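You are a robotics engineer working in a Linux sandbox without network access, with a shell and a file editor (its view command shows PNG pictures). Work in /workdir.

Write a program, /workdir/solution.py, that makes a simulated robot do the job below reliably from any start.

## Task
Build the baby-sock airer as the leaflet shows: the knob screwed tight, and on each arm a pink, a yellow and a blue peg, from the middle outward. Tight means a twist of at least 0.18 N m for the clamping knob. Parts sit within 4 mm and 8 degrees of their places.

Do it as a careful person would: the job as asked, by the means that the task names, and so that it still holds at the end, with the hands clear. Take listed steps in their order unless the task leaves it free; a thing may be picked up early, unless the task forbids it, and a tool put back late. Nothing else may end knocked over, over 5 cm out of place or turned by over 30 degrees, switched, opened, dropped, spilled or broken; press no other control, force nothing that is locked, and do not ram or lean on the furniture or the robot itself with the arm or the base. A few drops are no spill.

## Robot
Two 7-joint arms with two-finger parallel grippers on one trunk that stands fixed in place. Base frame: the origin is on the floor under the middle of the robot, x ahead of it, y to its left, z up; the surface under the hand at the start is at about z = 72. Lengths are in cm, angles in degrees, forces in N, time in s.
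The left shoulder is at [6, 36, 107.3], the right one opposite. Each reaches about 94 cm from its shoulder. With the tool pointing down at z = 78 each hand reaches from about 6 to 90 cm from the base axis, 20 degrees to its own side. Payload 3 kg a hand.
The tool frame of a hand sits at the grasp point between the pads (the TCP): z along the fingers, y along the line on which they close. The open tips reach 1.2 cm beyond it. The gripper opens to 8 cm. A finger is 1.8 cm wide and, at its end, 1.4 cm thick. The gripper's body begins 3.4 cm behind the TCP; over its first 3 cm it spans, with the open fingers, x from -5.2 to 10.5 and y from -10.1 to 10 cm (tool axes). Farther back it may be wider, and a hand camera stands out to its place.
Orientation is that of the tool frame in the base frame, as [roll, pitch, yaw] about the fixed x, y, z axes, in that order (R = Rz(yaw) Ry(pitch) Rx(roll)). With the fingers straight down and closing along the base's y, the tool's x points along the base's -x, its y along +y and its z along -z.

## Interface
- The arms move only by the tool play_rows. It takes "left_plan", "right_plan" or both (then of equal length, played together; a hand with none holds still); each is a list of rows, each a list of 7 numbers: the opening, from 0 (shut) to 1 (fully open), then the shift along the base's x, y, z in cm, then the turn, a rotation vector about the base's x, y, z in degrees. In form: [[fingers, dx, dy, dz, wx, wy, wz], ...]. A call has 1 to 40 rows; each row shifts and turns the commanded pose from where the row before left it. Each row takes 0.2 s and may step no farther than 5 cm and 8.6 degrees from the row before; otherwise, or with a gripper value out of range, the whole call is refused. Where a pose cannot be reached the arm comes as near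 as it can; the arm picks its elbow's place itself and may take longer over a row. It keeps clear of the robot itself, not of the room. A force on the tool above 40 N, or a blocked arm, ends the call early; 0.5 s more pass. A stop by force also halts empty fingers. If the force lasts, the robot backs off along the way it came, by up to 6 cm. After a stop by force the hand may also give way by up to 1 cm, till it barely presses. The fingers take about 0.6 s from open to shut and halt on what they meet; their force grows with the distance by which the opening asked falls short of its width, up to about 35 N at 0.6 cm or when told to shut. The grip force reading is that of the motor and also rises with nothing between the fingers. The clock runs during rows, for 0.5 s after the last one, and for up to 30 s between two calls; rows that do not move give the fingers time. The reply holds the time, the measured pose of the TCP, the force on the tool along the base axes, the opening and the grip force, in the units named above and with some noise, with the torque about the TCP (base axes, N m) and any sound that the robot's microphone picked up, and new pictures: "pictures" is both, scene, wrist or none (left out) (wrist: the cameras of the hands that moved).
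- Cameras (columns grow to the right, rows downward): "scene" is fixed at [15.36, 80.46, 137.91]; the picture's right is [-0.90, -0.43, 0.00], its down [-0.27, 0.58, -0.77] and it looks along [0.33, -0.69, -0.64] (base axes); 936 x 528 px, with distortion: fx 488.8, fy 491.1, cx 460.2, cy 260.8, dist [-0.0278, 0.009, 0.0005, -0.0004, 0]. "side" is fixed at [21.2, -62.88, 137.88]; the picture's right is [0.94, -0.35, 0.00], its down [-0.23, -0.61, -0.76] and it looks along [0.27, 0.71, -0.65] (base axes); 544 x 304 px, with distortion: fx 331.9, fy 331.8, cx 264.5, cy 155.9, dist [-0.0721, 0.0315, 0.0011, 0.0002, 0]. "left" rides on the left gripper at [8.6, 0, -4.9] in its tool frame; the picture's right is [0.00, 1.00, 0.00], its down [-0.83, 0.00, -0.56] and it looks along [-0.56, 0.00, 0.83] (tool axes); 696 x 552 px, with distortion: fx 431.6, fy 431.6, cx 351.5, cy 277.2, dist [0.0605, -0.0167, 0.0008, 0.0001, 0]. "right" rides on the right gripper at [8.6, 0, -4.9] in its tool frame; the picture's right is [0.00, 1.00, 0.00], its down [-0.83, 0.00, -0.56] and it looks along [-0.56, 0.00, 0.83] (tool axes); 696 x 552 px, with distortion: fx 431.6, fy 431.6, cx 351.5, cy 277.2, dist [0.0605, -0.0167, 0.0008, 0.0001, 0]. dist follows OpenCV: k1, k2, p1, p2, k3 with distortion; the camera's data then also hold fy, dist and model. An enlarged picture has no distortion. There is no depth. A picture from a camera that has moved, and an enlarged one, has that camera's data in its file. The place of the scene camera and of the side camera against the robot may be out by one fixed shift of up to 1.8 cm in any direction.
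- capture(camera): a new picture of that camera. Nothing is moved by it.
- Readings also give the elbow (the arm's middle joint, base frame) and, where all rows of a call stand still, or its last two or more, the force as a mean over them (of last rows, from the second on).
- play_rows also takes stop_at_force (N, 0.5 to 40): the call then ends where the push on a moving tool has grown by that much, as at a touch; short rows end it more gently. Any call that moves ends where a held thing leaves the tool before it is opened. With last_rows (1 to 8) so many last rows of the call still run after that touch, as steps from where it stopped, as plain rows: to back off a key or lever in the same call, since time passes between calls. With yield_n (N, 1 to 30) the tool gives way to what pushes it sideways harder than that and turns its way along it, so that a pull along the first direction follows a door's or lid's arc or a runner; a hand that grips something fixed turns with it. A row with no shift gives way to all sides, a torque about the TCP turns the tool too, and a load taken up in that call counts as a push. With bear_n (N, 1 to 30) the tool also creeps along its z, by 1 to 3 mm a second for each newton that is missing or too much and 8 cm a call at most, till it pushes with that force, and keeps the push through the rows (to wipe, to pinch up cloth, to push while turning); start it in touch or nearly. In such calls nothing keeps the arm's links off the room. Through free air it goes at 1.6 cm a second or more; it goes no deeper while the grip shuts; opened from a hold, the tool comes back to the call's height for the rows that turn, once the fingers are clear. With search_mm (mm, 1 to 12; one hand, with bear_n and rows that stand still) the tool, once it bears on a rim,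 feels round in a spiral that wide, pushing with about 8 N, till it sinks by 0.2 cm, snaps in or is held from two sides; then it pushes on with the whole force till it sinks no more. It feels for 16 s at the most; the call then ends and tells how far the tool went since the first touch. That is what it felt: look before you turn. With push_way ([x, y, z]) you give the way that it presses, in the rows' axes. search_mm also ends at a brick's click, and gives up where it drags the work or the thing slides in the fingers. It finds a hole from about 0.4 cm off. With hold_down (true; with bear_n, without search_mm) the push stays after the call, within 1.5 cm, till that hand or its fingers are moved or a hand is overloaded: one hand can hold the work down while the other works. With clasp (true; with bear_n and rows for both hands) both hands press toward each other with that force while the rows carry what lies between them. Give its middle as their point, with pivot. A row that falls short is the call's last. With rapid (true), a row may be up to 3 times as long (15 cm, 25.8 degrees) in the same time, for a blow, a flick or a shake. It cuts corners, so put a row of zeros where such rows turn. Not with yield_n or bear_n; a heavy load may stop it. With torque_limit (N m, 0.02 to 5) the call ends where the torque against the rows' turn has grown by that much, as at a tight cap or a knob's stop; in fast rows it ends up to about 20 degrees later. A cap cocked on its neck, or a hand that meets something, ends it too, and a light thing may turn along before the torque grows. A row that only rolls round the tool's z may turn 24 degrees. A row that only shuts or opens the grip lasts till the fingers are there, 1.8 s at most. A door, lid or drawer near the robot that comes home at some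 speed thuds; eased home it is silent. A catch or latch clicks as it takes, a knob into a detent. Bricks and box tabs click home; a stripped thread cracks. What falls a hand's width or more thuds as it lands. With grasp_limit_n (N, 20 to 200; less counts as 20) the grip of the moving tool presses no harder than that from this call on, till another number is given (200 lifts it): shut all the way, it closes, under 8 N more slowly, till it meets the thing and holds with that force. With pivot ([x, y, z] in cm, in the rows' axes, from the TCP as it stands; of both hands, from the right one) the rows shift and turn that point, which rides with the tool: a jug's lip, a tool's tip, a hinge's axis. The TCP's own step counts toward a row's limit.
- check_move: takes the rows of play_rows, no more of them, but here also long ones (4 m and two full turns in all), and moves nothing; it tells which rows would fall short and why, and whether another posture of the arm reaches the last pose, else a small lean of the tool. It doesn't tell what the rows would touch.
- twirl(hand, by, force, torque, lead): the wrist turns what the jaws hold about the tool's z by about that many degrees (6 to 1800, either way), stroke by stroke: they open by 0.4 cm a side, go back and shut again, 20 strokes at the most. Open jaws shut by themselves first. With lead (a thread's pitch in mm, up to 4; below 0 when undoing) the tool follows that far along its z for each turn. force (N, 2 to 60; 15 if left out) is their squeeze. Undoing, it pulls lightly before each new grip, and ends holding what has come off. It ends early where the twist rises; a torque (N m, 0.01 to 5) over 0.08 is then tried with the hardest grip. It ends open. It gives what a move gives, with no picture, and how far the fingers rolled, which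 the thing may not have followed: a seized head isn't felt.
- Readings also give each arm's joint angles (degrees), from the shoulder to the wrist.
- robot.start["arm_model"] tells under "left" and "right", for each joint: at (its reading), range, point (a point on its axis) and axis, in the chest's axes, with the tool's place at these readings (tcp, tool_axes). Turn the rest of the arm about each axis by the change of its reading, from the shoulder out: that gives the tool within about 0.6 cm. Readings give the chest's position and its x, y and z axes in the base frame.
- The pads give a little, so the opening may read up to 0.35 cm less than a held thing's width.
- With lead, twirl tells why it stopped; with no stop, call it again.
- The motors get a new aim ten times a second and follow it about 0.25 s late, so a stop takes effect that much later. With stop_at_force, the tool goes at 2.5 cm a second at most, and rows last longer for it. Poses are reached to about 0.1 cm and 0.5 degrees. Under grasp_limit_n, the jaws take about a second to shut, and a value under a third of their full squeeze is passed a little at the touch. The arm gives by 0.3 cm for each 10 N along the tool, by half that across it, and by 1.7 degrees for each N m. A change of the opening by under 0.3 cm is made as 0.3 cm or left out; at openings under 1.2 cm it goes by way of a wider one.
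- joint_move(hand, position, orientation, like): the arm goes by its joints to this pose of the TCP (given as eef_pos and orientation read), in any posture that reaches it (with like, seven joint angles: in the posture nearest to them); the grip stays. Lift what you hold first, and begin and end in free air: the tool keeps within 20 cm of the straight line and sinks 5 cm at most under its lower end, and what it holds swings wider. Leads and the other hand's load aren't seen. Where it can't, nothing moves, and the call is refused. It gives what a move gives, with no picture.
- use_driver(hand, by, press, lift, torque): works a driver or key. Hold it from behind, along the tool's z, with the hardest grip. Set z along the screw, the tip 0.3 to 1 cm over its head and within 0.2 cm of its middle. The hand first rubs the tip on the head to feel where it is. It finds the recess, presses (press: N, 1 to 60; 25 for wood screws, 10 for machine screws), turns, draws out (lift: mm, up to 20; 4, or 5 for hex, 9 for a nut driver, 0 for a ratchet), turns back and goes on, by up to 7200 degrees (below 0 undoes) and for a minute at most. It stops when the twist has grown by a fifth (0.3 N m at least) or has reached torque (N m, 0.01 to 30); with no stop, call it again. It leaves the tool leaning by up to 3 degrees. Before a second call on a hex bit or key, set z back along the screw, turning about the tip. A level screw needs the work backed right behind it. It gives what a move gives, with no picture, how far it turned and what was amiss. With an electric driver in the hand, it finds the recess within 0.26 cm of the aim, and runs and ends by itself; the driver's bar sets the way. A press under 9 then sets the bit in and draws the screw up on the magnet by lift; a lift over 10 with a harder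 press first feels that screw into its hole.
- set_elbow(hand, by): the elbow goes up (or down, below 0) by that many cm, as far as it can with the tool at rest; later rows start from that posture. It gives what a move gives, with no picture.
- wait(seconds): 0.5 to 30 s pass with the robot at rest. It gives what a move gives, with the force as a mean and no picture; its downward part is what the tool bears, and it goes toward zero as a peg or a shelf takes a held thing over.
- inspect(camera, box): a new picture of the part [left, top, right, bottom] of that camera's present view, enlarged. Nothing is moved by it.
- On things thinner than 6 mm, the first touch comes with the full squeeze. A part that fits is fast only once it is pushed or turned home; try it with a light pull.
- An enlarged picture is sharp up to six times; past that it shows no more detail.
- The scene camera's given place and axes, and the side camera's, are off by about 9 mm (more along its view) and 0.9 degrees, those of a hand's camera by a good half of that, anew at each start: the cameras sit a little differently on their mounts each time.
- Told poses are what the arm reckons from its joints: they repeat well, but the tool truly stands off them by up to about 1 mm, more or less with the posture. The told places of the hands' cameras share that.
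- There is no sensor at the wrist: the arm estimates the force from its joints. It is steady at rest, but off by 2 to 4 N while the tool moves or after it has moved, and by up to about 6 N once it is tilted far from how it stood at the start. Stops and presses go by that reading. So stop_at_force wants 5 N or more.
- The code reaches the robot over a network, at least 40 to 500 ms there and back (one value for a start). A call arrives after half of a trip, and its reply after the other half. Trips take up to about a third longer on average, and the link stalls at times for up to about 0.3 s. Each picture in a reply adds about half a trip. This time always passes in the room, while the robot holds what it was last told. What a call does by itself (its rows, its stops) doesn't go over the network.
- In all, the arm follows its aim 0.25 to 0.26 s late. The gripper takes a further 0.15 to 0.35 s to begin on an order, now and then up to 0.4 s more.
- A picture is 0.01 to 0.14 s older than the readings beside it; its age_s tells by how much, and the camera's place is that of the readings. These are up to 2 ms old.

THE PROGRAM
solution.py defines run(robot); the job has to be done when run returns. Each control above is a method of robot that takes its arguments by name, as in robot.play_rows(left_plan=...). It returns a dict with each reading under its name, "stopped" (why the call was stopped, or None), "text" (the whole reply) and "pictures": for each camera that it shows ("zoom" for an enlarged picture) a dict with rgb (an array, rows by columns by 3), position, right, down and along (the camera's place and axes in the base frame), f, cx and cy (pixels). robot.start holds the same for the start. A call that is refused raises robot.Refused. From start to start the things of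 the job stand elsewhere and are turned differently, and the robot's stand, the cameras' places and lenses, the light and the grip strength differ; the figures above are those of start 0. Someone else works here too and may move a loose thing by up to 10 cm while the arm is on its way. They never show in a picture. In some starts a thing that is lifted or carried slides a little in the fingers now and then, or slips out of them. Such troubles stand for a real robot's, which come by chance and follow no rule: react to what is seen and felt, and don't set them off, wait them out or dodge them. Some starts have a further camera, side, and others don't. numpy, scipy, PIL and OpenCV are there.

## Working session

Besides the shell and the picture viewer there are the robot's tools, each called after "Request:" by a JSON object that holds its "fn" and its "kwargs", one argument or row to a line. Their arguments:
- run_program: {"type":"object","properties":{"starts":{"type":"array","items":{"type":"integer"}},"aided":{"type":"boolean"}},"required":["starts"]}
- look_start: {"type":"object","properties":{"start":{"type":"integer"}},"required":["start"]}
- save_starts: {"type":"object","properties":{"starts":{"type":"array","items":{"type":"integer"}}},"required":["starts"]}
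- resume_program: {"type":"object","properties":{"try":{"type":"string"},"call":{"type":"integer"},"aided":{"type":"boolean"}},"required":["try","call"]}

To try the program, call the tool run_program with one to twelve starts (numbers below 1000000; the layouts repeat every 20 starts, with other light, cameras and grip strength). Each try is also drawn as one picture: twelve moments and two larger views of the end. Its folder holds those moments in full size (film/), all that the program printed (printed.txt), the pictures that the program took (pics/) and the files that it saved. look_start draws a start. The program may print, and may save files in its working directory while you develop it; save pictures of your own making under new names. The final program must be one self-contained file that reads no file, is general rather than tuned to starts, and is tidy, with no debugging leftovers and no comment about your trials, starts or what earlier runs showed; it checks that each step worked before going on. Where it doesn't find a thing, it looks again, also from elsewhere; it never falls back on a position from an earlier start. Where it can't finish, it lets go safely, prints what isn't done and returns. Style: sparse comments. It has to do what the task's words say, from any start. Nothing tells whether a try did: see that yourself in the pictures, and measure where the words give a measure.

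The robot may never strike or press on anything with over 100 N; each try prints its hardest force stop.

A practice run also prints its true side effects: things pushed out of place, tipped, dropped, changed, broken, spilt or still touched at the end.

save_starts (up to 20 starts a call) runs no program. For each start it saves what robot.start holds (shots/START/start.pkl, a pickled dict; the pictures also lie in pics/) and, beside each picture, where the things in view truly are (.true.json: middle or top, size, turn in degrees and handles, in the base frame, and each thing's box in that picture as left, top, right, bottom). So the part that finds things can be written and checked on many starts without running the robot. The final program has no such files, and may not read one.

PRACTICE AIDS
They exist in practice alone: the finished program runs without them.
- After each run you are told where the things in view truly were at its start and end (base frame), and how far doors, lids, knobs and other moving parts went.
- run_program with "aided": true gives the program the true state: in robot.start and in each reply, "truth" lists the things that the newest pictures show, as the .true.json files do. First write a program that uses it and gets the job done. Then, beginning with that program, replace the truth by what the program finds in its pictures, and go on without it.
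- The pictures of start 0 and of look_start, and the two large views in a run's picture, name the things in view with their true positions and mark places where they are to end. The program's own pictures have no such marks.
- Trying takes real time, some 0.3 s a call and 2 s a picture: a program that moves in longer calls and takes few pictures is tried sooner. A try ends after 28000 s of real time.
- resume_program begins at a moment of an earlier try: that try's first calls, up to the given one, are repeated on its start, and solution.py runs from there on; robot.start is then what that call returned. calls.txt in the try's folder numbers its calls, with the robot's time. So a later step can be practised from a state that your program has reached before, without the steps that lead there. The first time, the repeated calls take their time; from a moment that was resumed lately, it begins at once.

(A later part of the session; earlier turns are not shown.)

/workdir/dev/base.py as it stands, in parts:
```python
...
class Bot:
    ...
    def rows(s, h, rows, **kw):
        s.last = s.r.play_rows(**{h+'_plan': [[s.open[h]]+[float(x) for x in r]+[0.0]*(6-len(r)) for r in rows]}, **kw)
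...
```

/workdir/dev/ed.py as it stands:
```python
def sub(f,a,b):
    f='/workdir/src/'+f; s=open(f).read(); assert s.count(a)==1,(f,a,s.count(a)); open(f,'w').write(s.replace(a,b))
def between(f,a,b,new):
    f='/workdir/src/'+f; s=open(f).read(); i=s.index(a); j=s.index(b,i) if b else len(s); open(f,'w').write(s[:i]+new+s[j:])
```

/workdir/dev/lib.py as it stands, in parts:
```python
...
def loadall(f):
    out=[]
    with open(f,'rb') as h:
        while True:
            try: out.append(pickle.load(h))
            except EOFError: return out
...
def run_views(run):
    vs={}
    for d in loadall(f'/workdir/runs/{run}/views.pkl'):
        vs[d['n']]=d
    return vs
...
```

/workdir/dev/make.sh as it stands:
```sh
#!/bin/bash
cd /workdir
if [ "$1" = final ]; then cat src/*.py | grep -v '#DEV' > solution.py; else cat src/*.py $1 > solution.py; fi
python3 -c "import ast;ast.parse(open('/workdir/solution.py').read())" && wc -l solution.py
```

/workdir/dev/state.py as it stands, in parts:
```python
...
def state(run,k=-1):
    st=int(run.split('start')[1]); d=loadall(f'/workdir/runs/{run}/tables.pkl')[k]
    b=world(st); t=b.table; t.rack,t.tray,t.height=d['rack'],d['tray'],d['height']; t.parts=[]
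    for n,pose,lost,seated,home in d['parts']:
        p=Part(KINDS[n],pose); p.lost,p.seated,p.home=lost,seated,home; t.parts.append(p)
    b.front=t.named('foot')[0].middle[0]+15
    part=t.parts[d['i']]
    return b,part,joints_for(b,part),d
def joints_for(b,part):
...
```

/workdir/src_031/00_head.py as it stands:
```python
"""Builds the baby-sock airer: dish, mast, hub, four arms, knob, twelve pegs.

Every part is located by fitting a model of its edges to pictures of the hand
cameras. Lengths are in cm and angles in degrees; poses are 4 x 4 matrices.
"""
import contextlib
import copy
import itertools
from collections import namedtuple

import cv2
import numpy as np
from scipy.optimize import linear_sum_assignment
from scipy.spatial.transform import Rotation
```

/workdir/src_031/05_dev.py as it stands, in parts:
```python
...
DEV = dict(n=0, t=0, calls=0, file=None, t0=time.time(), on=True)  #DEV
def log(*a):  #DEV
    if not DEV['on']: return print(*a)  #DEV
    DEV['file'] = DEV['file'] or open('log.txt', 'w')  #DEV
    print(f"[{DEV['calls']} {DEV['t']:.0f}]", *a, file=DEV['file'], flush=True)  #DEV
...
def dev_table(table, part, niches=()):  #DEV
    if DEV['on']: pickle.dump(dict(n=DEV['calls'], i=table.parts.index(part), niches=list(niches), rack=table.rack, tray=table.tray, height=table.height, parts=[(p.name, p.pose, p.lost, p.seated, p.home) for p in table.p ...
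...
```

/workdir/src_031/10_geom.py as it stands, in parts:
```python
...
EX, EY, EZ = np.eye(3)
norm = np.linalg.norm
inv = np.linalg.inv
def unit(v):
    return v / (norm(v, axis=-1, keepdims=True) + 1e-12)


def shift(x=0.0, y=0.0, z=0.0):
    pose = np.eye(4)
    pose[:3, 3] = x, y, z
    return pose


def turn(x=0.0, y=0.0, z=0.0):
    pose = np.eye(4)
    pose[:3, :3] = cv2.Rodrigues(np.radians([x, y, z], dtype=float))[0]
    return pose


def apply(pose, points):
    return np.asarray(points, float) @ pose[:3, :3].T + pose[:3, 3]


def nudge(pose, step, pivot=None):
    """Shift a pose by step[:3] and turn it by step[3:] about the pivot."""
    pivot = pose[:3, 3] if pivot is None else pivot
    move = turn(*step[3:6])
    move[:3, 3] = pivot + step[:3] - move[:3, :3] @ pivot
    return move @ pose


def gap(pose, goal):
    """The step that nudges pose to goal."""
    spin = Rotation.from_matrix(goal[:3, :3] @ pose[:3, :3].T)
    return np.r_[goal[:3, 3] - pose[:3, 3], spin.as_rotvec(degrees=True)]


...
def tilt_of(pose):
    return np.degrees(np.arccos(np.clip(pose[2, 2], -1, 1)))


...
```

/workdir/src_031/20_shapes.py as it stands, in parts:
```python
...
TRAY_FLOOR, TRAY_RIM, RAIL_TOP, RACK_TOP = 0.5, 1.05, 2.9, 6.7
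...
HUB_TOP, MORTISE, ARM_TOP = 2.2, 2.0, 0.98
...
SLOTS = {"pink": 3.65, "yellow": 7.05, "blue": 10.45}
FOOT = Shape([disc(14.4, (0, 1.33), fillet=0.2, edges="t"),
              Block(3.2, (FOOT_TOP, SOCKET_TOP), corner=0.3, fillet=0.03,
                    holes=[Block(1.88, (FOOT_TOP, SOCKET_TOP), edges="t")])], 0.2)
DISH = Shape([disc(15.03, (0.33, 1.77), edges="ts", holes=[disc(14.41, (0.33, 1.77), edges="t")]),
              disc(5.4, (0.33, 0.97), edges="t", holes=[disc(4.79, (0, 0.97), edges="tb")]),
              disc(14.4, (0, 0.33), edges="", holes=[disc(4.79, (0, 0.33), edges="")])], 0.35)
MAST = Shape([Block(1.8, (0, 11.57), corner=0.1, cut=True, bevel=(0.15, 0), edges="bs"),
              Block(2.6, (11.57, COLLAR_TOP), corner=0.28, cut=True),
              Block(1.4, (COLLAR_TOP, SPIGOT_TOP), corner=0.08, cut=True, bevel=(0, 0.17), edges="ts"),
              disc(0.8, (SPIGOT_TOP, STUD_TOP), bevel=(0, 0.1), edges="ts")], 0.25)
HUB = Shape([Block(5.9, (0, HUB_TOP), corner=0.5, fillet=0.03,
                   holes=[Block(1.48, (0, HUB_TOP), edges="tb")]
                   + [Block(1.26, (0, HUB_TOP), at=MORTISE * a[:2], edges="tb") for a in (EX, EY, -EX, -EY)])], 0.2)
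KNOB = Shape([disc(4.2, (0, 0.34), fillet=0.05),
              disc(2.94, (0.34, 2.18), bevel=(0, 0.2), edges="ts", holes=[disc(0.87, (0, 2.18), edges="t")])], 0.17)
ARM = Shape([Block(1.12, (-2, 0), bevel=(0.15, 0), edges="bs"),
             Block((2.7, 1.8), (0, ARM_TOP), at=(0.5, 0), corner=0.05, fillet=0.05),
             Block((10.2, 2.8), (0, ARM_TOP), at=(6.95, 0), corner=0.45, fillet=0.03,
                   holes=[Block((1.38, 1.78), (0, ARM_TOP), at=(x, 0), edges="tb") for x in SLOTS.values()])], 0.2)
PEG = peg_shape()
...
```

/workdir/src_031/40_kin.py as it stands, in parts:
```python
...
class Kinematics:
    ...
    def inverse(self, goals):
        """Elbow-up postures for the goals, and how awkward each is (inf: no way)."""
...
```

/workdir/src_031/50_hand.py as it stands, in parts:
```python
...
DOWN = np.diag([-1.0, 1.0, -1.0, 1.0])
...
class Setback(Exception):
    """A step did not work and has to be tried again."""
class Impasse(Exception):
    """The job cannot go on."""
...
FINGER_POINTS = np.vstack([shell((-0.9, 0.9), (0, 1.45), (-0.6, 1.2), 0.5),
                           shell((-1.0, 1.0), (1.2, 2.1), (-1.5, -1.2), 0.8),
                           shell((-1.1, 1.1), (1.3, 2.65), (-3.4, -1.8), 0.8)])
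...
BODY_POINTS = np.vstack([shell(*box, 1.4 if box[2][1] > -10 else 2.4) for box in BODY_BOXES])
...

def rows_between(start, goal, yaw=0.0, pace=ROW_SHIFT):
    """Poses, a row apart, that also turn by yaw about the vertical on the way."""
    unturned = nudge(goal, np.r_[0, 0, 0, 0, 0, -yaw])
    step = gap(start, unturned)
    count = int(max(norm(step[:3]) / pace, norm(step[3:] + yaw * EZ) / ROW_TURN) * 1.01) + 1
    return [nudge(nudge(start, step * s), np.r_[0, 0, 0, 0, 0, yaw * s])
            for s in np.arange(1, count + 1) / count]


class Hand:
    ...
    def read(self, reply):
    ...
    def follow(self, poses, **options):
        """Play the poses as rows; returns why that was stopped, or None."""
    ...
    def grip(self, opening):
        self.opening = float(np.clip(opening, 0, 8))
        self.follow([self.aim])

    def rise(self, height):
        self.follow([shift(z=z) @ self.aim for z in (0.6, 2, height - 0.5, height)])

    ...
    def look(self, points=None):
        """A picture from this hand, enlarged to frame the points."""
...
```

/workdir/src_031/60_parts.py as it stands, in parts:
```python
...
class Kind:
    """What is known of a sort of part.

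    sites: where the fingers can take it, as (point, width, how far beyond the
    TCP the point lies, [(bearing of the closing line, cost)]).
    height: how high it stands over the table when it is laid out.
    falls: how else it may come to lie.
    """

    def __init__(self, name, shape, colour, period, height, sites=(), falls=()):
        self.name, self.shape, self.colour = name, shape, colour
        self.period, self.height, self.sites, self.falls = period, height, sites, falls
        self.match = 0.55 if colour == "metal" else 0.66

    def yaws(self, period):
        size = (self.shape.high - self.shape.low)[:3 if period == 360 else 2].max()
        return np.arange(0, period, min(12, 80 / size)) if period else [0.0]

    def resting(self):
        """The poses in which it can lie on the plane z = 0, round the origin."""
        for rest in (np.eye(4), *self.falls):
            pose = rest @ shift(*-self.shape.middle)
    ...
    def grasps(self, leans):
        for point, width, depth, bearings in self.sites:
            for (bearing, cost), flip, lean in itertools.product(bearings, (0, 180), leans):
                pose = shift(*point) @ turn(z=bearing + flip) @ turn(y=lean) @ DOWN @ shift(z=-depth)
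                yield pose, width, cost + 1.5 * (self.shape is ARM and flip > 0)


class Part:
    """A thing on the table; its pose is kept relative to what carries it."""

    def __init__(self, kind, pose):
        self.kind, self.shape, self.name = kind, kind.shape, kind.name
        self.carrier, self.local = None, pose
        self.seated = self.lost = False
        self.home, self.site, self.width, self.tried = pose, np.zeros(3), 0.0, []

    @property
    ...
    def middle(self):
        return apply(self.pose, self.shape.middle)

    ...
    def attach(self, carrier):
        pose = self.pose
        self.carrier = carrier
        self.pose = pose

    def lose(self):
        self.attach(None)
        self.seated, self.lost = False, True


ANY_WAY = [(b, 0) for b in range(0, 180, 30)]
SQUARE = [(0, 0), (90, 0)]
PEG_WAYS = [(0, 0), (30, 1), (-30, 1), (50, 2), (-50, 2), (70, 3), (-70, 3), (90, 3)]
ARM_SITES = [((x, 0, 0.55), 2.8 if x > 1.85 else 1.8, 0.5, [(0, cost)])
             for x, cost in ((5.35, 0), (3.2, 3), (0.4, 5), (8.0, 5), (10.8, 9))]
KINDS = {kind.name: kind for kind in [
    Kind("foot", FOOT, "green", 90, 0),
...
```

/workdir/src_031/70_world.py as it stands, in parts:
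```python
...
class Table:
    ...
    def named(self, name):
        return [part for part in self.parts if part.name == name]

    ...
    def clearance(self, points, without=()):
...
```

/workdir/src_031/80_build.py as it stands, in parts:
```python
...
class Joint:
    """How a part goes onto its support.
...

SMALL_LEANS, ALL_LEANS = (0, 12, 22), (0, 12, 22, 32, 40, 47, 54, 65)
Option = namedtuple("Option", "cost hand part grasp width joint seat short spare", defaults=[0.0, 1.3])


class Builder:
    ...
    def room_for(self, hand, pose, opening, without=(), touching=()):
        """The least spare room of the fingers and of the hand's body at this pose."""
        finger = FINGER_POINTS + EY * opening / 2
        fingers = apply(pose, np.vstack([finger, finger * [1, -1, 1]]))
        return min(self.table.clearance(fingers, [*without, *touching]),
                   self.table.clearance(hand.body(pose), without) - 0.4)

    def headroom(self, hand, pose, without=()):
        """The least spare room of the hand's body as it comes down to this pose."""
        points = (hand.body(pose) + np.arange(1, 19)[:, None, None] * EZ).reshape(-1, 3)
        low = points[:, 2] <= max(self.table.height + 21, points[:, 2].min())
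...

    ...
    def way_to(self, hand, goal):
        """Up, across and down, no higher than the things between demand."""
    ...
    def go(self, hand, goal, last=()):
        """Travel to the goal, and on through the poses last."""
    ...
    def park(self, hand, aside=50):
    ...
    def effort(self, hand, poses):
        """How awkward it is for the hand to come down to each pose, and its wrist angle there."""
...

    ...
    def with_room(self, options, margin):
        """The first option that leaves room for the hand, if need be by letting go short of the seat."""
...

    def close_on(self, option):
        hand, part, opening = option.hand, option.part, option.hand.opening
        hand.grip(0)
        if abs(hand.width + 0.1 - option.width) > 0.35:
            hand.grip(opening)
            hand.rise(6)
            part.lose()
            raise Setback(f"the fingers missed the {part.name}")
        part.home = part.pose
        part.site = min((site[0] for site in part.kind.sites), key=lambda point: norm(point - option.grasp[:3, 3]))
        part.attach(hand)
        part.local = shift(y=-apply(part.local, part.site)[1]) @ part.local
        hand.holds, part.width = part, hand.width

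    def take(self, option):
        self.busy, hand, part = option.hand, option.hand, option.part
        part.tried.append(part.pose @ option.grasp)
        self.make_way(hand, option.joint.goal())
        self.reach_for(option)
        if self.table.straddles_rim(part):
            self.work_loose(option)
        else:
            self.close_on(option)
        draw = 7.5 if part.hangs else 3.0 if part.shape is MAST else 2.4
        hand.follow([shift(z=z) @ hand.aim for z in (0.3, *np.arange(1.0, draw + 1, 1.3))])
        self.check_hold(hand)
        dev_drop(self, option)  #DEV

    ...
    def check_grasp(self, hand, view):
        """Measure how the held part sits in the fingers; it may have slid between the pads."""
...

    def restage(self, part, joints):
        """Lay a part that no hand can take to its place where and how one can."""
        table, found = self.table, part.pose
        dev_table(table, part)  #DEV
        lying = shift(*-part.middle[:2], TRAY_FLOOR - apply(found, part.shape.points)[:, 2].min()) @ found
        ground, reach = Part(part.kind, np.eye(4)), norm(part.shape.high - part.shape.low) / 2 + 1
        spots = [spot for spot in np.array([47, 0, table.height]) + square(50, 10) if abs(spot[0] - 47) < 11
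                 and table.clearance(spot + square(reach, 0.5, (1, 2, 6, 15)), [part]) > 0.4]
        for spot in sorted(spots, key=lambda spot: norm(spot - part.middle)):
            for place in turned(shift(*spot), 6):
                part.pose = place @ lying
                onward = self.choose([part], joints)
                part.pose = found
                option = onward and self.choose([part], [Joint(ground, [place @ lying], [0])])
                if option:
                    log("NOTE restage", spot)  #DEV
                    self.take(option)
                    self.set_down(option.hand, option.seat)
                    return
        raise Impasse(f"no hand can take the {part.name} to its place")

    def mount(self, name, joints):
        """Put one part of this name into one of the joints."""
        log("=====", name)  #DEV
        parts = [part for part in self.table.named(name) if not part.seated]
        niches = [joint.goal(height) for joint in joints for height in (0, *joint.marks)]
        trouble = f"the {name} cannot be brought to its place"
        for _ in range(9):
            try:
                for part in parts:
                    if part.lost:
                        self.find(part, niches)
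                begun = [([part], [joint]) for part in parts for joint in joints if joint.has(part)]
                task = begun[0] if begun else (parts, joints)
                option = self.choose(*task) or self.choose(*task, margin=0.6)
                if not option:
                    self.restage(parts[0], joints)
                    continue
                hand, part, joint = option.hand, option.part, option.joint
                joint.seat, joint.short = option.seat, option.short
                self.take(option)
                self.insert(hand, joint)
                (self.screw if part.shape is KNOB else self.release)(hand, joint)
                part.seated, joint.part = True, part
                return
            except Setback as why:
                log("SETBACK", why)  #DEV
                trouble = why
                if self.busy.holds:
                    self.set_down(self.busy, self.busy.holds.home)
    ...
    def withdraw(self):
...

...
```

View /tmp/m.png

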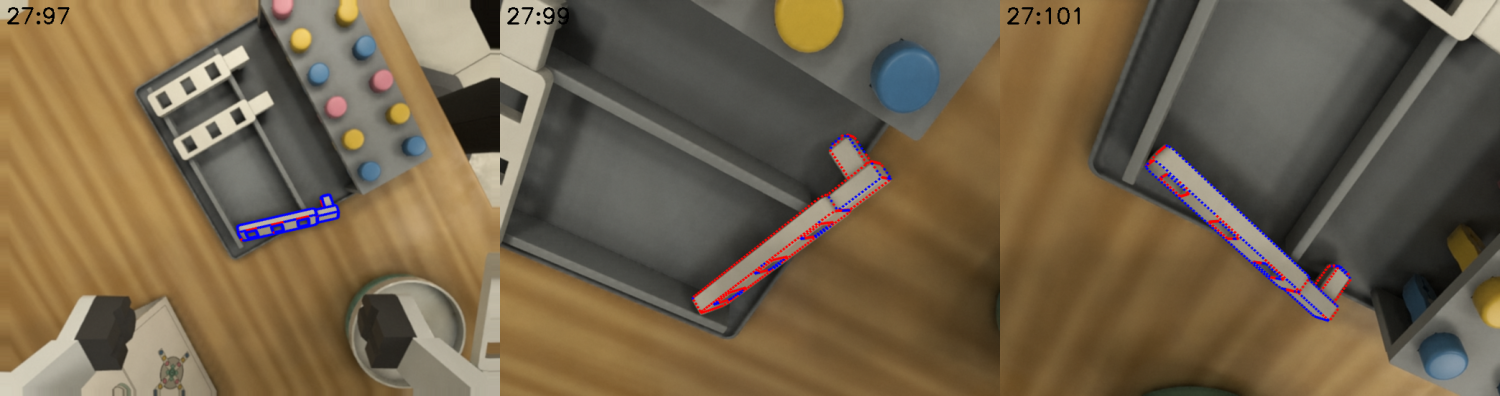

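```bash
cd /workdir && cat > /tmp/e.py <<'E'
exec(open('/workdir/dev/ed.py').read())
sub('00_head.py','from scipy.spatial.transform','from scipy.spatial import KDTree\nfrom scipy.spatial.transform')
sub('50_hand.py','''def rows_between(''','''def finger_points(opening):
    finger = FINGER_POINTS + EY * opening / 2
    return np.vstack([finger, finger * [1, -1, 1]])


def hands_clear(between, width, other_width):
    """Whether two hands, one at this pose in the other's frame, can shut, open and draw back."""
    mine, theirs = (np.vstack([finger_points(w), finger_points(w + 1.3)]) for w in (width, other_width))
    fingers, body = KDTree(mine), KDTree(BODY_POINTS)
    pairs = (fingers, theirs, 0.45), (body, theirs, 1.2), (fingers, BODY_POINTS, 1.2), (body, BODY_POINTS, 2)
    return all(np.isinf(tree.query(apply(pose, points), distance_upper_bound=margin)[0]).all()
               for back in (0, 1, 2.5, 5) for pose in (shift(z=back) @ between, between @ shift(z=-back))
               for tree, points, margin in pairs)


def rows_between(''')
sub('80_build.py','''        finger = FINGER_POINTS + EY * opening / 2
        fingers = apply(pose, np.vstack([finger, finger * [1, -1, 1]]))
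        return min(self.table.clearance(fingers, [*without, *touching]),''','''        return min(self.table.clearance(apply(pose, finger_points(opening)), [*without, *touching]),''')
sub('60_parts.py','''    falls: how else it may come to lie.
    """

    def __init__(self, name, shape, colour, period, height, sites=(), falls=()):
        self.name, self.shape, self.colour = name, shape, colour
        self.period, self.height, self.sites, self.falls = period, height, sites, falls
''','''    falls: how else it may come to lie.
    handles: where it can be pinched then, as (frame whose y is the closing line, width).
    """

    def __init__(self, name, shape, colour, period, height, sites=(), falls=(), handles=()):
        self.name, self.shape, self.colour, self.period, self.height = name, shape, colour, period, height
        self.sites, self.falls, self.handles = sites, falls, handles
''')
sub('60_parts.py','''(self.shape is ARM and flip > 0)
''','''(self.shape is ARM and flip > 0)

    def pinches(self):
        ways = itertools.product(self.handles, (0, 180), range(0, 360, 12), (0.5, 0.85))
        for (frame, width), flip, lean, depth in ways:
            yield frame @ turn(z=flip) @ turn(y=lean) @ DOWN @ shift(z=-depth), width
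''')
sub('60_parts.py','''        self.home, self.site, self.width, self.tried = pose, np.zeros(3), 0.0, []
''','''        self.home = self.origin = pose
        self.site, self.width, self.tried = np.zeros(3), 0.0, []
''')
between('60_parts.py','KINDS = {','NEEDED','''ARM_HANDLES = [(shift(x, 0, ARM_TOP / 2) @ turn(x=roll), width)
               for x in (2.7, 5.35, 8.75, 11.2) for roll, width in ((0, 2.8), (90, ARM_TOP))]
KINDS = {kind.name: kind for kind in [
    Kind("foot", FOOT, "green", 90, 0),
    Kind("dish", DISH, "white", 0, TRAY_FLOOR, [((0, 0, 0.75), 5.4, 0.97, ANY_WAY)]),
    Kind("mast", MAST, "metal", 90, TRAY_FLOOR, [((0, 0, 13.75), 1.4, 0.3, SQUARE)], [turn(y=88)],
         [(shift(z=z) @ turn(z=bearing), 1.8) for z in (8, 5) for bearing in (0, 90)]),
    Kind("hub", HUB, "green", 90, TRAY_FLOOR, [((0, 0, 1.5), 5.9, 0.55, SQUARE)], [turn(y=90)]),
    Kind("arm", ARM, "white", 360, RAIL_TOP, ARM_SITES, [turn(x=90), turn(x=-90), turn(x=180)], ARM_HANDLES),
    Kind("knob", KNOB, "green", 0, TRAY_FLOOR, [((0, 0, 1.35), 3.0, 0.55, ANY_WAY)], [turn(y=111), turn(y=180)],
         [(shift(z=-0.15) @ turn(z=bearing), 4.2) for bearing in range(0, 180, 15)]),
    *[Kind(f"{colour} peg", PEG, colour, 0, RACK_TOP, [((0, 0, 0.72), 2.2, 0.8, PEG_WAYS)],
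           [turn(y=85), turn(x=85), turn(x=180)], [(shift(z=-4.1), 1.42), (shift(z=-4.1) @ turn(z=90), 1.2)])
      for colour in SLOTS],
]}
''')
between('80_build.py','    def restage(','    def mount(','''    def pickups(self, part):
        """Ways to pinch a fallen part, the easiest first, each with the grasp once the pads have squared it."""
        found, stay = [], Joint(part, [np.eye(4)], [0])
        for pinch, width in part.kind.pinches():
            pose = part.pose @ pinch
            slope = np.degrees(np.arcsin(np.clip(pose[2, 1], -1, 1)))
            excess = slope - np.clip(slope, -15, 15)
            pose = nudge(pose, np.r_[0, 0, 0, excess * unit(np.cross(EZ, pose[:3, 1]))], apply(pose, 0.5 * EZ))
            if abs(slope) < 55 and tilt_of(pose @ DOWN) < 50:
                found.append((pose, pinch, width, abs(excess) / 20))
        ranked = [(cost + 5 * entry[3], hand, *entry) for hand in self.hands if found
                  for cost, entry in zip(self.effort(hand, np.array([entry[0] for entry in found]))[0], found)]
        for cost, hand, pose, pinch, width, skew in sorted(ranked, key=lambda entry: entry[0]):
            if np.isfinite(cost) and self.room_for(hand, pose, width + skew + 1, touching=[part]) > 0.12:
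                if self.headroom(hand, pose, [part]) > 0.6:
                    yield Option(cost, hand, part, inv(part.pose) @ pose, width, stay, None, spare=skew + 1), pinch

    def meeting(self, pick, pinch, joints):
        """How the other hand can take over a pinched part; the option's part stands where the hands meet."""
        giver, taker, found = pick.hand, pick.hand.other, []
        places = [(joint, seat) for joint in joints for seat in joint.seats]
        spots = np.array([shift(44, 0, self.table.height + 34) @ turn(z=yaw) @ turn(y=pitch)
                          for yaw in (0, 25, -25) for pitch in (0, -30)])
        for grasp, width, cost in pick.part.kind.grasps((0, 20, -20, 35, -35)):
            if not -0.8 < grasp[:3, 2] @ pinch[:3, 2] < 0.5 or not hands_clear(inv(pinch) @ grasp, pick.width, width):
                continue
            up, left = -unit(grasp[:3, 2] + pinch[:3, 2]), unit(grasp[:3, 2] - pinch[:3, 2]) * giver.side
            level = np.eye(4)
            level[:3, :3] = np.cross(left, up), left, up
            poses = spots @ level @ shift(*-grasp[:3, 3])
            awkward = sum(hand.arm.inverse(poses @ tool @ shift(z=-back))[1]
                          for hand, tool in ((giver, pinch), (taker, grasp)) for back in (0, STAND_BACK))
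            puts = self.effort(taker, np.array([joint.support.pose @ seat @ grasp for joint, seat in places]))[0]
            offered = Part(pick.part.kind, poses[awkward.argmin()])
            found += [Option(total, taker, offered, grasp, width, *place)
                      for total, place in zip(cost + puts + awkward.min(), places) if np.isfinite(total)]
        return self.with_room(sorted(found, key=lambda option: option.cost), 1.1)

    def hand_over(self, part, joints):
        """Pick up a part that lies the wrong way, and pass it to the other hand; returns how that is to go on."""
        dev_table(self.table, part)  #DEV
        for pick, pinch in itertools.islice(self.pickups(part), 40):
            if self.meeting(pick, pinch, joints):
                break
        else:
            raise Impasse(f"no hand can take the {part.name} to its place")
        giver, taker = pick.hand, pick.hand.other
        log("NOTE pinch", giver.name, pinch[:3, 3], pinch[:3, 2], round(tilt_of(part.pose @ pick.grasp @ DOWN)))  #DEV
        self.take(pick)
        part.local, part.site = inv(pinch), pinch[:3, 3]
        self.check_grasp(giver, giver.look(apply(part.pose, part.shape.corners)))
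        option = self.meeting(pick, inv(part.local), joints)
        if not option:
            raise Setback(f"the {part.name} sits badly in the fingers")
        log("NOTE meet", round(option.cost, 1), option.grasp[:3, 3], option.grasp[:3, 2])  #DEV
        self.go(giver, option.part.pose @ inv(part.local))
        goal, taker.opening = part.pose @ option.grasp, option.width + 1.3
        ready, near = goal @ shift(z=-STAND_BACK), goal @ shift(z=-4)
        taker.follow(self.way_to(taker, ready) + rows_between(ready, near, pace=2))
        if norm(gap(taker.pose, near)) < 2:
            taker.follow(rows_between(taker.aim, goal, pace=0.5), stop_at_force=8)
        log("NOTE taker miss", gap(taker.pose, goal))  #DEV
        if norm(gap(taker.pose, goal)[:3]) < 0.35 and self.seize(option._replace(part=part)):
            self.busy, giver.holds, part.home = taker, None, part.origin
            giver.grip(pick.width + 1.3)
        empty = self.busy.other
        empty.follow(rows_between(empty.aim, empty.aim @ shift(z=-STAND_BACK), pace=1.5))
        self.park(empty)
        if empty is taker:
            raise Setback(f"the {part.name} could not be passed from hand to hand")
        return option._replace(part=part)

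''')
sub('80_build.py','''SMALL_LEANS, ALL_LEANS = (0, 12, 22), (0, 12, 22, 32, 40, 47, 54, 65)
''','''SMALL_LEANS, ALL_LEANS = (0, 12, 22), (0, 12, 22, 32, 40, 47, 54, 65)
STAND_BACK = 14
''')
between('80_build.py','    def close_on(','    def take(','''    def seize(self, option):
        """Shut the fingers on the part; they open again if it is not between them."""
        hand, part, opening = option.hand, option.part, option.hand.opening
        hand.grip(0)
        if abs(hand.width + 0.1 - option.width) > 0.35:
            hand.grip(opening)
            return False
        part.home = part.pose
        part.site = min((site[0] for site in part.kind.sites), key=lambda point: norm(point - option.grasp[:3, 3]))
        part.attach(hand)
        part.local = shift(y=-apply(part.local, part.site)[1]) @ part.local
        hand.holds, part.width = part, hand.width
        return True

    def close_on(self, option):
        if not self.seize(option):
            option.hand.rise(6)
            option.part.lose()
            raise Setback(f"the fingers missed the {option.part.name}")

''')
sub('80_build.py','''                if not option:
                    self.restage(parts[0], joints)
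                    continue
                hand, part, joint = option.hand, option.part, option.joint
                joint.seat, joint.short = option.seat, option.short
                self.take(option)
''','''                if option:
                    self.take(option)
                else:
                    option = self.hand_over(parts[0], joints)
                hand, part, joint = option.hand, option.part, option.joint
                joint.seat, joint.short = option.seat, option.short
''')
E
python3 /tmp/e.py && cat > dev/ho.py <<'E'
exec(open('/workdir/dev/state.py').read())
for run in sys.argv[1:]:
    b,part,js,d=state(run); T0=time.time(); n=0; o=None
    for pick,pinch in itertools.islice(b.pickups(part),40):
        n+=1; o=b.meeting(pick,pinch,js)
        if o: break
    print('##',run,part.name,'tried',n,'time',round(time.time()-T0))
    if o:
        g,t=pick.hand,o.hand; H=o.part.pose
        print('  pick',g.name,round(pick.cost,1),pinch[:3,3],pinch[:3,2],'tilt',round(tilt_of(part.pose@pick.grasp@DOWN)),'| take',round(o.cost,1),o.grasp[:3,3],o.grasp[:3,2],'tilts',round(tilt_of(H@pinch@DOWN)),round(tilt_of(H@o.grasp@DOWN)))
        print('  q',g.arm.inverse(H@pinch)[0][0].round(),t.arm.inverse(H@o.grasp)[0][0].round())
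E
python3 dev/ho.py 031_start27 031_start35 031_start38 031_start42 031_start23 030_start36 > /tmp/a.txt 2>&1 & python3 dev/ho.py 030_start37 030_start25 030_start26 030_start27 030_start32 > /tmp/b.txt 2>&1; wait; cat /tmp/a.txt /tmp/b.txt; head -30 dev/x_two.py
```

```text
## 031_start27 arm tried 9 time 2
  pick right 6.8 [ 8.927 -0.831  0.49 ] [-0.208  0.978 -0.   ] tilt 22 | take 7.3 [0.4  0.   1.05] [ 0. -0. -1.] tilts 45 45
  q [ 29.  -3.  -0. 129.  59.  46. -11.] [ 38. -11.  -0. 140.  64.  39. -23.]
## 031_start35 knob tried 0 time 1
## 031_start38 knob tried 11 time 1
  pick left 0.6 [-0.074  0.074 -0.639] [ 0.147 -0.147  0.978] tilt 12 | take 3.4 [0.158 0.273 1.801] [-0.287 -0.497 -0.819] tilts 73 73
  q [ 31. -14.  -0. 149. 108.  50. -47.] [ 34. -11.  -0. 147. 112.  48.  30.]
## 031_start42 knob tried 0 time 2
## 031_start23 pink peg tried 0 time 1
## 030_start36 arm tried 1 time 1
  pick right 5.9 [8.75 0.85 0.49] [-0. -1.  0.] tilt 0 | take 9.4 [0.169 0.177 1.186] [ 0.342  0.    -0.94 ] tilts 45 45
  q [ 42. -23.  -0. 155.  68.  34. -32.] [ 38. -11.  -0. 140.  64.  39. -10.]
## 030_start37 arm tried 2 time 1
## 030_start25 pink peg tried 0 time 0
## 030_start26 pink peg tried 0 time 0
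## 030_start27 blue peg tried 0 time 0
## 030_start32 pink peg tried 0 time 0

def run(robot):
    b = Builder(robot)
    r, h = b.left, b.right
    h.mount = nudge(np.eye(4), np.array([-0.25, 0.09, -0.01, -0.44, -0.18, -0.1]))
    robot.start["pictures"] = robot.capture(camera="right")["pictures"]
    knob = shift(66.32, 18.72, 72.75)
    frame = apply(knob, KNOB.corners * 1.3)
    def say(s): print(s, h.pose[:3, 3], h.force, h.torque, h.width, 'R', r.pose[2, 3], r.force)
    press = shift(64, 39.5, 74.4) @ turn(z=-90) @ turn(y=-20) @ DOWN
    r.opening = 4
    r.follow(rows_between(r.aim, shift(z=15) @ r.aim))
    r.follow(r.route(shift(0, 0, 23) @ press)); r.follow(rows_between(r.aim, shift(0, 0, 3) @ press) + [press] * 2)
    r.follow(rows_between(r.aim, shift(z=-1.5) @ press, pace=0.1), stop_at_force=10); say("pressed")
    h.opening = 4.3
    grasp = knob @ shift(z=1.35) @ turn(y=-12) @ DOWN @ shift(z=-0.5)
    h.follow(h.route(shift(z=22) @ grasp)); h.follow(rows_between(h.aim, shift(z=4) @ grasp))
    v = h.look(frame)
    f = fit([v], KNOB, knob, (0.3, 0.3, 0.15, 0.7, 0.7, 0.1), 0.5); print(f.share, f.pose[:3, 3])
    grasp = shift(*(f.pose[:3, 3] - knob[:3, 3])) @ grasp; knob = f.pose
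    h.opening = 3.5
    h.follow(rows_between(h.aim, grasp, pace=0.5) + rows_between(grasp, shift(z=-0.5) @ grasp, pace=0.1), stop_at_force=5)
    h.grip(0); say("held")
    start = shift(z=1.3) @ h.aim
    h.follow(rows_between(h.aim, start, pace=0.25)); say('pull')
    pivot = knob[:3, 3] + 1.1 * EZ
    for i in range(4):
        s = h.follow([nudge(start, np.r_[0, 0, 0, a, 0, 0], pivot) for a in (-4, -8, -8, 0, 8, 16, 16, 8, 2) * 3 + (0,)]); say((i, s and s[:60]))
        h.look(frame)
    h.follow([shift(z=z) @ h.aim for z in (0.3, 0.6, 0.9)]); say("lift")
```

```bash
cd /workdir && cat > /tmp/t.py <<'E'
exec(open('/workdir/dev/state.py').read())
for run in ('031_start35','031_start42','030_start37','030_start26','030_start27','030_start32','031_start23'):
    b,part,js,d=state(run); print('##',run,part.name,part.middle,part.pose[:3,2], 'in tray frame',apply(inv(b.table.tray if part.shape is KNOB else b.table.rack),part.middle))
    for h in b.hands:
        G=[(part.pose@g,w) for g,w in part.kind.pinches()]; G=[(p,w) for p,w in G if abs(p[2,1])<0.27 and tilt_of(p@DOWN)<62]
        c,_=b.effort(h,np.array([p for p,w in G])); rows=[]
        for (p,w),cc in zip(G,c):
            if np.isfinite(cc):
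                rows.append((round(tilt_of(p@DOWN)),float(round(b.table.clearance(apply(p,finger_points(w+1)),[part]),2)),float(round(b.table.clearance(h.body(p)),1)),float(round(b.headroom(h,p,[part]),1))))
        print('  ',h.name,len(rows),sorted(rows,key=lambda r:-min(r[1]*4,r[2]))[:4])
E
python3 /tmp/t.py
```

```text
## 031_start35 knob [58.888 25.267 73.634] [-0.95   0.101 -0.296] in tray frame [  6.079 -16.297   1.736]
   left 60 [(49, 0.39, 1.3, -0.4), (49, 0.16, 1.0, -0.4), (23, 0.06, -0.0, -0.3), (23, 0.06, -0.0, -0.3)]
   right 34 [(59, 0.01, 0.0, -0.5), (23, 0.06, -0.1, -0.3), (23, 0.06, -0.1, -0.3), (35, 0.08, -0.2, -0.5)]
## 031_start42 knob [45.159  7.569 73.601] [ 0.953  0.011 -0.302] in tray frame [  0.754 -25.059   1.631]
   left 71 [(2, -0.11, -0.5, -0.9), (2, -0.11, -0.5, -0.9), (2, -0.14, -0.5, -1.0), (2, -0.14, -0.5, -1.0)]
   right 72 [(2, -0.11, -0.5, -0.9), (2, -0.11, -0.5, -0.9), (2, -0.14, -0.5, -1.0), (2, -0.14, -0.5, -1.0)]
## 030_start37 arm [43.338 -5.86  75.074] [ 0.996 -0.046  0.071] in tray frame [ 4.486 16.266  3.103]
   left 91 [(5, 1.7, 1.0, -0.5), (5, 1.7, 1.0, -0.5), (5, 1.28, 1.0, -0.3), (15, 1.09, 0.7, -0.8)]
   right 116 [(15, 1.38, 1.1, 1.5), (15, 1.09, 0.8, 1.5), (5, 1.7, 0.4, 1.3), (22, 1.51, 0.2, -0.3)]
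## 030_start26 pink peg [36.002 -9.757 72.893] [ 0.456 -0.886  0.081] in tray frame [-10.996  15.108   0.955]
   left 32 [(25, 0.08, 1.0, -0.5), (13, 0.24, 0.2, -0.5), (23, 0.12, 0.1, -0.4), (23, 0.12, 0.1, -0.4)]
   right 34 [(25, 0.08, 1.0, -0.5), (13, 0.24, 0.2, -0.5), (23, 0.12, 0.1, -0.4), (13, 0.24, -0.0, -0.5)]
## 030_start27 blue peg [36.594 -2.854 72.739] [-0.004  0.995  0.097] in tray frame [-3.922 17.894  0.743]
   left 26 [(2, 0.13, -0.1, 0.1), (12, -0.04, -0.2, -0.1), (13, -0.05, -0.3, -0.4), (24, -0.19, -0.4, -0.4)]
   right 34 [(2, 0.13, -0.3, -0.2), (13, -0.05, -0.3, -0.4), (12, -0.04, -0.4, -0.4), (24, -0.19, -0.3, -0.3)]
## 030_start32 pink peg [ 44.051 -13.863  73.329] [ 0.286 -0.955  0.08 ] in tray frame [5.348 6.555 1.335]
   left 20 [(2, 0.1, -0.3, -0.5), (2, 0.02, -0.4, -0.6), (35, -0.26, -0.4, -0.6), (23, -0.28, -0.5, -0.6)]
   right 34 [(2, 0.1, -0.3, -0.5), (2, 0.1, -0.3, -0.5), (2, 0.02, -0.4, -0.6), (2, 0.02, -0.6, -0.6)]
## 031_start23 pink peg [44.584 -6.876 75.527] [-0.002 -0.003  1.   ] in tray frame [ 7.567 14.243  3.577]
   left 58 [(48, -0.04, 0.4, -0.6), (0, 0.55, -0.2, -0.3), (0, 0.62, -0.2, -0.4), (0, 0.32, -0.2, -0.6)]
   right 68 [(48, -0.04, 0.4, -0.6), (0, 0.55, -0.2, -0.3), (0, 0.62, -0.2, -0.4), (36, 0.63, -0.2, -0.7)]
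```

```bash
cd /workdir && cat > dev/resume.py <<'E'
import sys,pickle,base64,os
exec(open('/workdir/dev/lib.py').read())
run=sys.argv[1]; d=loadall(f'/workdir/runs/{run}/tables.pkl')[-1]
d['cams']={v['hand']:(v['mount'],v['wood']) for v in run_views(run).values()}
jf='def joints_for'+open('/workdir/dev/state.py').read().split('def joints_for')[1]
open('/tmp/x.py','w').write(f'''
import base64
D=pickle.loads(base64.b64decode({base64.b64encode(pickle.dumps(d))!r}))
{jf}
def run(robot):
    robot.start["pictures"] = {{n: robot.capture(camera=n)["pictures"][n] for n in ("left","right")}}
    b=Builder(robot); t=b.table; t.rack,t.tray,t.height=D['rack'],D['tray'],D['height']
    for h in b.hands: h.mount,h.wood=D['cams'][h.name]
    for n,pose,lost,seated,home in D['parts']:
        p=Part(KINDS[n],pose); p.lost,p.seated,p.home,p.origin=lost,seated,home,home; t.parts.append(p)
    for p in t.parts:
        c=dict(dish='foot',mast='foot',hub='mast',arm='hub',knob='mast').get(p.name)
        if c and p.seated: p.attach(t.named(c)[0])
    b.front=t.named('foot')[0].middle[0]+15; part=t.parts[D['i']]
    try: b.mount(part.name,joints_for(b,part))
    except Impasse as e: print(e)
    b.withdraw()
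''')
os.system('/workdir/dev/make.sh /tmp/x.py'); print('call',d['n'])
os.system(f"tail -4 /workdir/runs/{run}/calls.txt | cut -c1-100; tail -4 /workdir/runs/{run}/log.txt | cut -c1-100")
E
python3 dev/resume.py 031_start27
```

```text
2080 solution.py
147 347.2 s play_rows
148 347.4 s inspect
149 372.4 s play_rows
150 374.3 s play_rows
[148 347] ===== arm
[148 347] NOTE Not finished: no hand can take the arm to its place
[149 372]     . play_ r 29 [ 39.89 -49.97 107.81] F [-1.5  0.7 -0.2] w 3.7 q [-19 -33  -4 150  -2  6
[150 374]     . play_ l 2 [ 39.97  50.2  108.05] F [ 0.   0.8 -0.9] w 4.12 q [-18 -32  -4 149  -2  6
call 148
```

Request:
{"fn": "resume_program", "kwargs": {
  "try": "031_start27",
  "call": 148
}}

```text
start 27: the program ran to its end; ended at 411 s after 31 calls; force stops 0; side effects: none; picture: runs/032_start27/film.png
truly, at the start (base frame, cm): weighted airer foot middle [47.7, 11.4, 74.3], turned 52.0 degrees; drip dish middle [52.1, 43.5, 73.4], turned -91.0 degrees; square mast middle [38.0, 31.8, 80.8], turned -91.0 degrees; square hub middle [37.3, 39.2, 73.6], turned -129.0 degrees; airer arm middle [54.8, -12.0, 74.4], turned -1.0 degrees; pink hanging peg middle [37.5, -18.8, 76.4], turned -91.0 degrees; yellow hanging peg middle [43.2, -14.8, 76.4], turned -91.0 degrees; blue hanging peg middle [37.6, -10.8, 76.4], turned -91.0 degrees; airer arm middle [54.7, -18.0, 74.4], turned -1.0 degrees; pink hanging peg middle [37.4, -30.8, 76.4], turned -91.0 degrees; yellow hanging peg middle [43.0, -26.8, 76.4], turned -91.0 degrees; blue hanging peg middle [37.5, -22.8, 76.4], turned -91.0 degrees; airer arm middle [54.6, -24.0, 74.4], turned -1.0 degrees; pink hanging peg middle [43.1, -18.8, 76.4], turned -91.0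 degrees; yellow hanging peg middle [37.6, -14.8, 76.4], turned -91.0 degrees; blue hanging peg middle [43.2, -10.8, 76.4], turned -91.0 degrees
truly, at the end (base frame, cm): weighted airer foot middle [47.7, 11.4, 74.3], turned 52.0 degrees; drip dish middle [47.6, 11.5, 74.5], turned -130.0 degrees; square mast middle [47.7, 11.4, 81.9], turned -128.0 degrees; square hub middle [47.8, 11.4, 86.8], turned -129.0 degrees; airer arm middle [43.1, 5.5, 87.3], turned -129.0 degrees; pink hanging peg middle [37.5, -18.8, 76.4], turned -91.0 degrees; yellow hanging peg middle [43.2, -14.8, 76.4], turned -91.0 degrees; blue hanging peg middle [37.6, -10.8, 76.4], turned -91.0 degrees; airer arm middle [41.9, 16.2, 87.3], turned 141.0 degrees; pink hanging peg middle [37.4, -30.8, 76.4], turned -91.0 degrees; yellow hanging peg middle [43.0, -26.8, 76.4], turned -91.0 degrees; blue hanging peg middle [37.5, -22.8, 76.4], turned -91.0 degrees; airer arm middle [53.7, 6.7, 87.3], turned -39.0 degrees; pink hanging peg middle [43.1, -18.8, 76.4], turned -91.0 degrees; yellow hanging peg middle [37.6, -14.8, 76.4], turned -91.0 degrees; blue hanging peg middle [43.2, -10.8, 76.4], turned -91.0 degrees
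```

```bash
cd /workdir && sed 's/  */ /g' runs/032_start27/log.txt | cut -c1-135 | head -34; ls runs/032_start27/film
```

```text
[0 0] ===== arm
[0 0] NOTE pinch right [ 8.93 -0.83 0.49] [-0.21 0.98 -0. ] 22
[1 361] . play_ r 37 [ 56.99 -10.88 79.12] F [-2. 0. -1.3] w 3.09 q [ 36 34 -14 116 47 44 3] 
[2 361] fit 2 arm share 0.94 of 372 moved [ 0.04 0.02 -0. -0.26 0.08 0.07] at [ 53.61 -10.14 73.79]
[3 364] . play_ r 10 [ 57.08 -10.82 75.08] F [-2.4 -0.7 0.6] w 3.09 q [ 34 39 -12 114 49 41 0] 
[3 364] grasp miss [-0.07 0.15 -0.17 -0.25 -0.08 -0.07]
[4 365] . play_ r 1 [ 57.12 -10.8 75.13] F [-1.9 -0.7 0.6] w 0.97 q [ 35 39 -12 114 49 41 1] 
[5 366] . play_ r 3 [ 57.08 -10.78 77.43] F [-2.3 -1.1 -1. ] w 0.95 q [ 35 36 -13 115 47 43 3] 
[6 366] fit 6 arm share 0.90 of 134 moved [-0.13 0.08 -0.08 -0.32 -1.01 -0.42] at [ 53.48 -10.35 76.57]
[6 366] NOTE meet 7.3 [0.4 0. 1.05] [-0. 0. -1.]
[7 369] . play_ r 8 [ 52.35 -2.48 107.84] F [-2.2 -0.6 -2.5] w 0.95 q [ 34 -3 -6 128 58 47 -11] 
[8 374] . play_ l 17 [ 44.15 2.65 109.15] F [ 2.9 -0.3 0.1] w 3.12 q [ 17 -17 15 141 62 47 -22] 
[9 376] . play_ l 9 [ 44.16 -0.21 106.27] F [ 2.7 2.3 -2.1] w 3.12 q [ 19 -11 17 140 66 41 -24] 
[9 376] NOTE taker miss [-0.08 0.11 0.03 -0.22 0.01 -0.21]
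[10 377] . play_ l 1 [ 44.16 -0.17 106.23] F [ 1.4 3.7 -1.4] w 1.69 q [ 19 -11 17 140 66 41 -24] 
[11 378] . play_ r 1 [ 52.37 -2.54 107.74] F [-1.1 -1.4 -1.5] w 2.25 q [ 34 -3 -6 128 58 48 -11] 
[12 381] . play_ r 10 [ 52.49 -12.45 117.7 ] F [-2.3 -0.3 -2.1] w 2.25 q [ 32 -15 -16 127 46 62 -4] 
[13 383] . play_ r 9 [ 39.87 -49.88 107.98] F [-4. 1.3 0.4] w 2.25 q [ 1 -36 -22 149 -14 65 -11] 
[14 390] . play_ l 29 [45.94 12.05 92.36] F [ 1.3 0.5 -0.6] w 1.69 q [ 17 1 15 142 -4 39 -183] 
[15 390] fit 15 arm share 0.92 of 73 moved [ 0.02 -0.1 -0.02 -0.69 0.19 0.46] at [41.91 15.24 91.01]
[15 390] fit 15 hub share 0.60 of 81 moved [ 0.16 0.23 0.06 -1.08 0.68 -1.05] at [47.96 11.28 86.9 ]
[16 392] . play_ l 5 [43.16 8.5 92.42] F [ 1.9 1.1 -1.2] w 1.69 q [ 20 0 18 142 -4 40 -178] 
[17 392] fit 17 arm share 0.88 of 76 moved [ 0.06 -0.08 0.12 0.45 0.17 0.19] at [39.19 11.6 91.19]
[17 392] fit 17 hub share 0.75 of 99 moved [ 0.15 0.25 0.02 -1.31 1.33 -0.35] at [47.95 11.31 86.86]
[18 395] . play_ l 6 [46.43 17.48 92.38] F [ 1.5 -0.2 -0.1] w 1.69 q [ 14 -3 11 146 -3 38 -190] 
[19 395] fit 19 arm share 0.86 of 76 moved [ 0. 0.01 -0.06 -0.59 -0.49 -0.12] at [42.46 20.59 91.09]
[19 395] fit 17 hub share 0.80 of 211 moved [ 0.03 -0.03 0.02 -0.22 0.65 0.54] at [47.98 11.28 86.88]
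[19 395] fit 19 hub share 0.80 of 211 moved [ 0.03 -0.03 0.02 -0.22 0.65 0.54] at [47.98 11.28 86.88]
[20 397] . play_ l 3 [46.05 12.71 91.54] F [ 1.1 1.3 -1.1] w 1.69 q [ 17 2 14 142 -2 40 -187] 
[20 397] line up [0.02 0.08 2.54]
[21 398] . play_ l 1 [46.18 12.72 91.41] F [ 1.9 1.1 -1.6] w 1.69 q [ 17 2 14 142 -2 40 -187] 
[21 398] line up [-0.07 -0.01 2.41]
[22 400] . play_ l 6 [46.04 12.84 90.12] F [0.8 0.7 0.9] w 1.69 q [ 17 4 14 142 -3 38 -187] 
[22 400] lower [0.07 0.01 1.11] [0.8 0.7 0.9]
00_0s.png
01_40s.png
02_60s.png
03_80s.png
04_97s.png
05_118s.png
06_153s.png
07_183s.png
08_239s.png
09_312s.png
10_366s.png
11_411s.png
```

View /workdir/runs/032_start27/film.png

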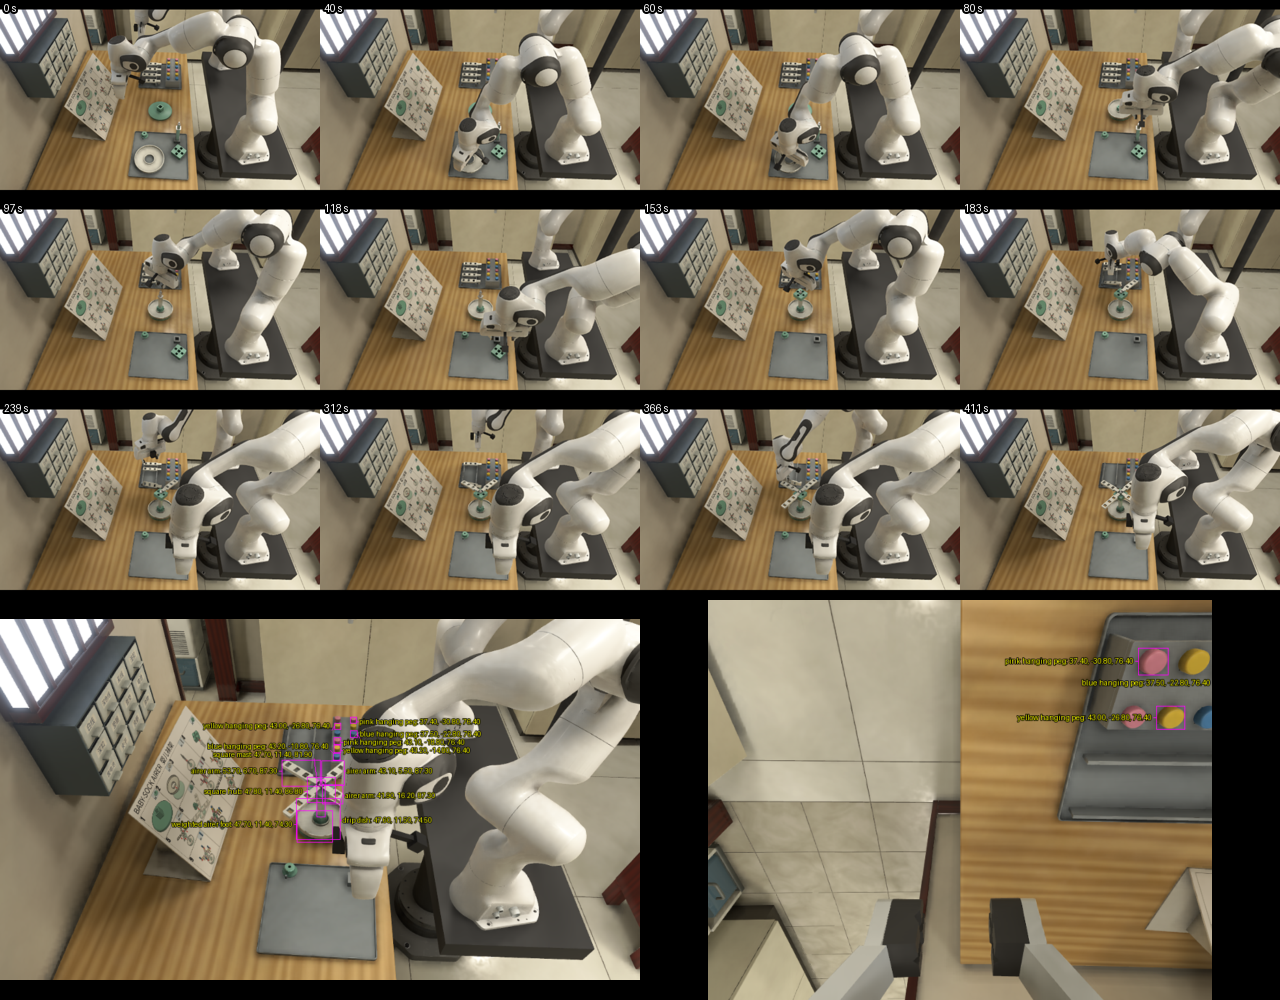

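```bash
cd /workdir && python3 dev/resume.py 031_start38
```

```text
2080 solution.py
143 352.8 s play_rows
144 353.2 s inspect
145 388.1 s play_rows
146 390.0 s play_rows
[144 353] FOUND knob [57.48 43.97 73.52] tilt 179 yaw -61
[144 353] NOTE Not finished: no hand can take the knob to its place
[145 388]     . play_ l 19 [ 40.03  50.07 107.9 ] F [ 0.5  0.  -0.9] w 8.0 q [ -7 -34 -15 149  -9  6
[146 390]     . play_ r 4 [ 39.99 -49.97 107.97] F [ 0.4 -0.4  0.6] w 8.0 q [ 12 -38 -30 148 -20  67
call 144
```

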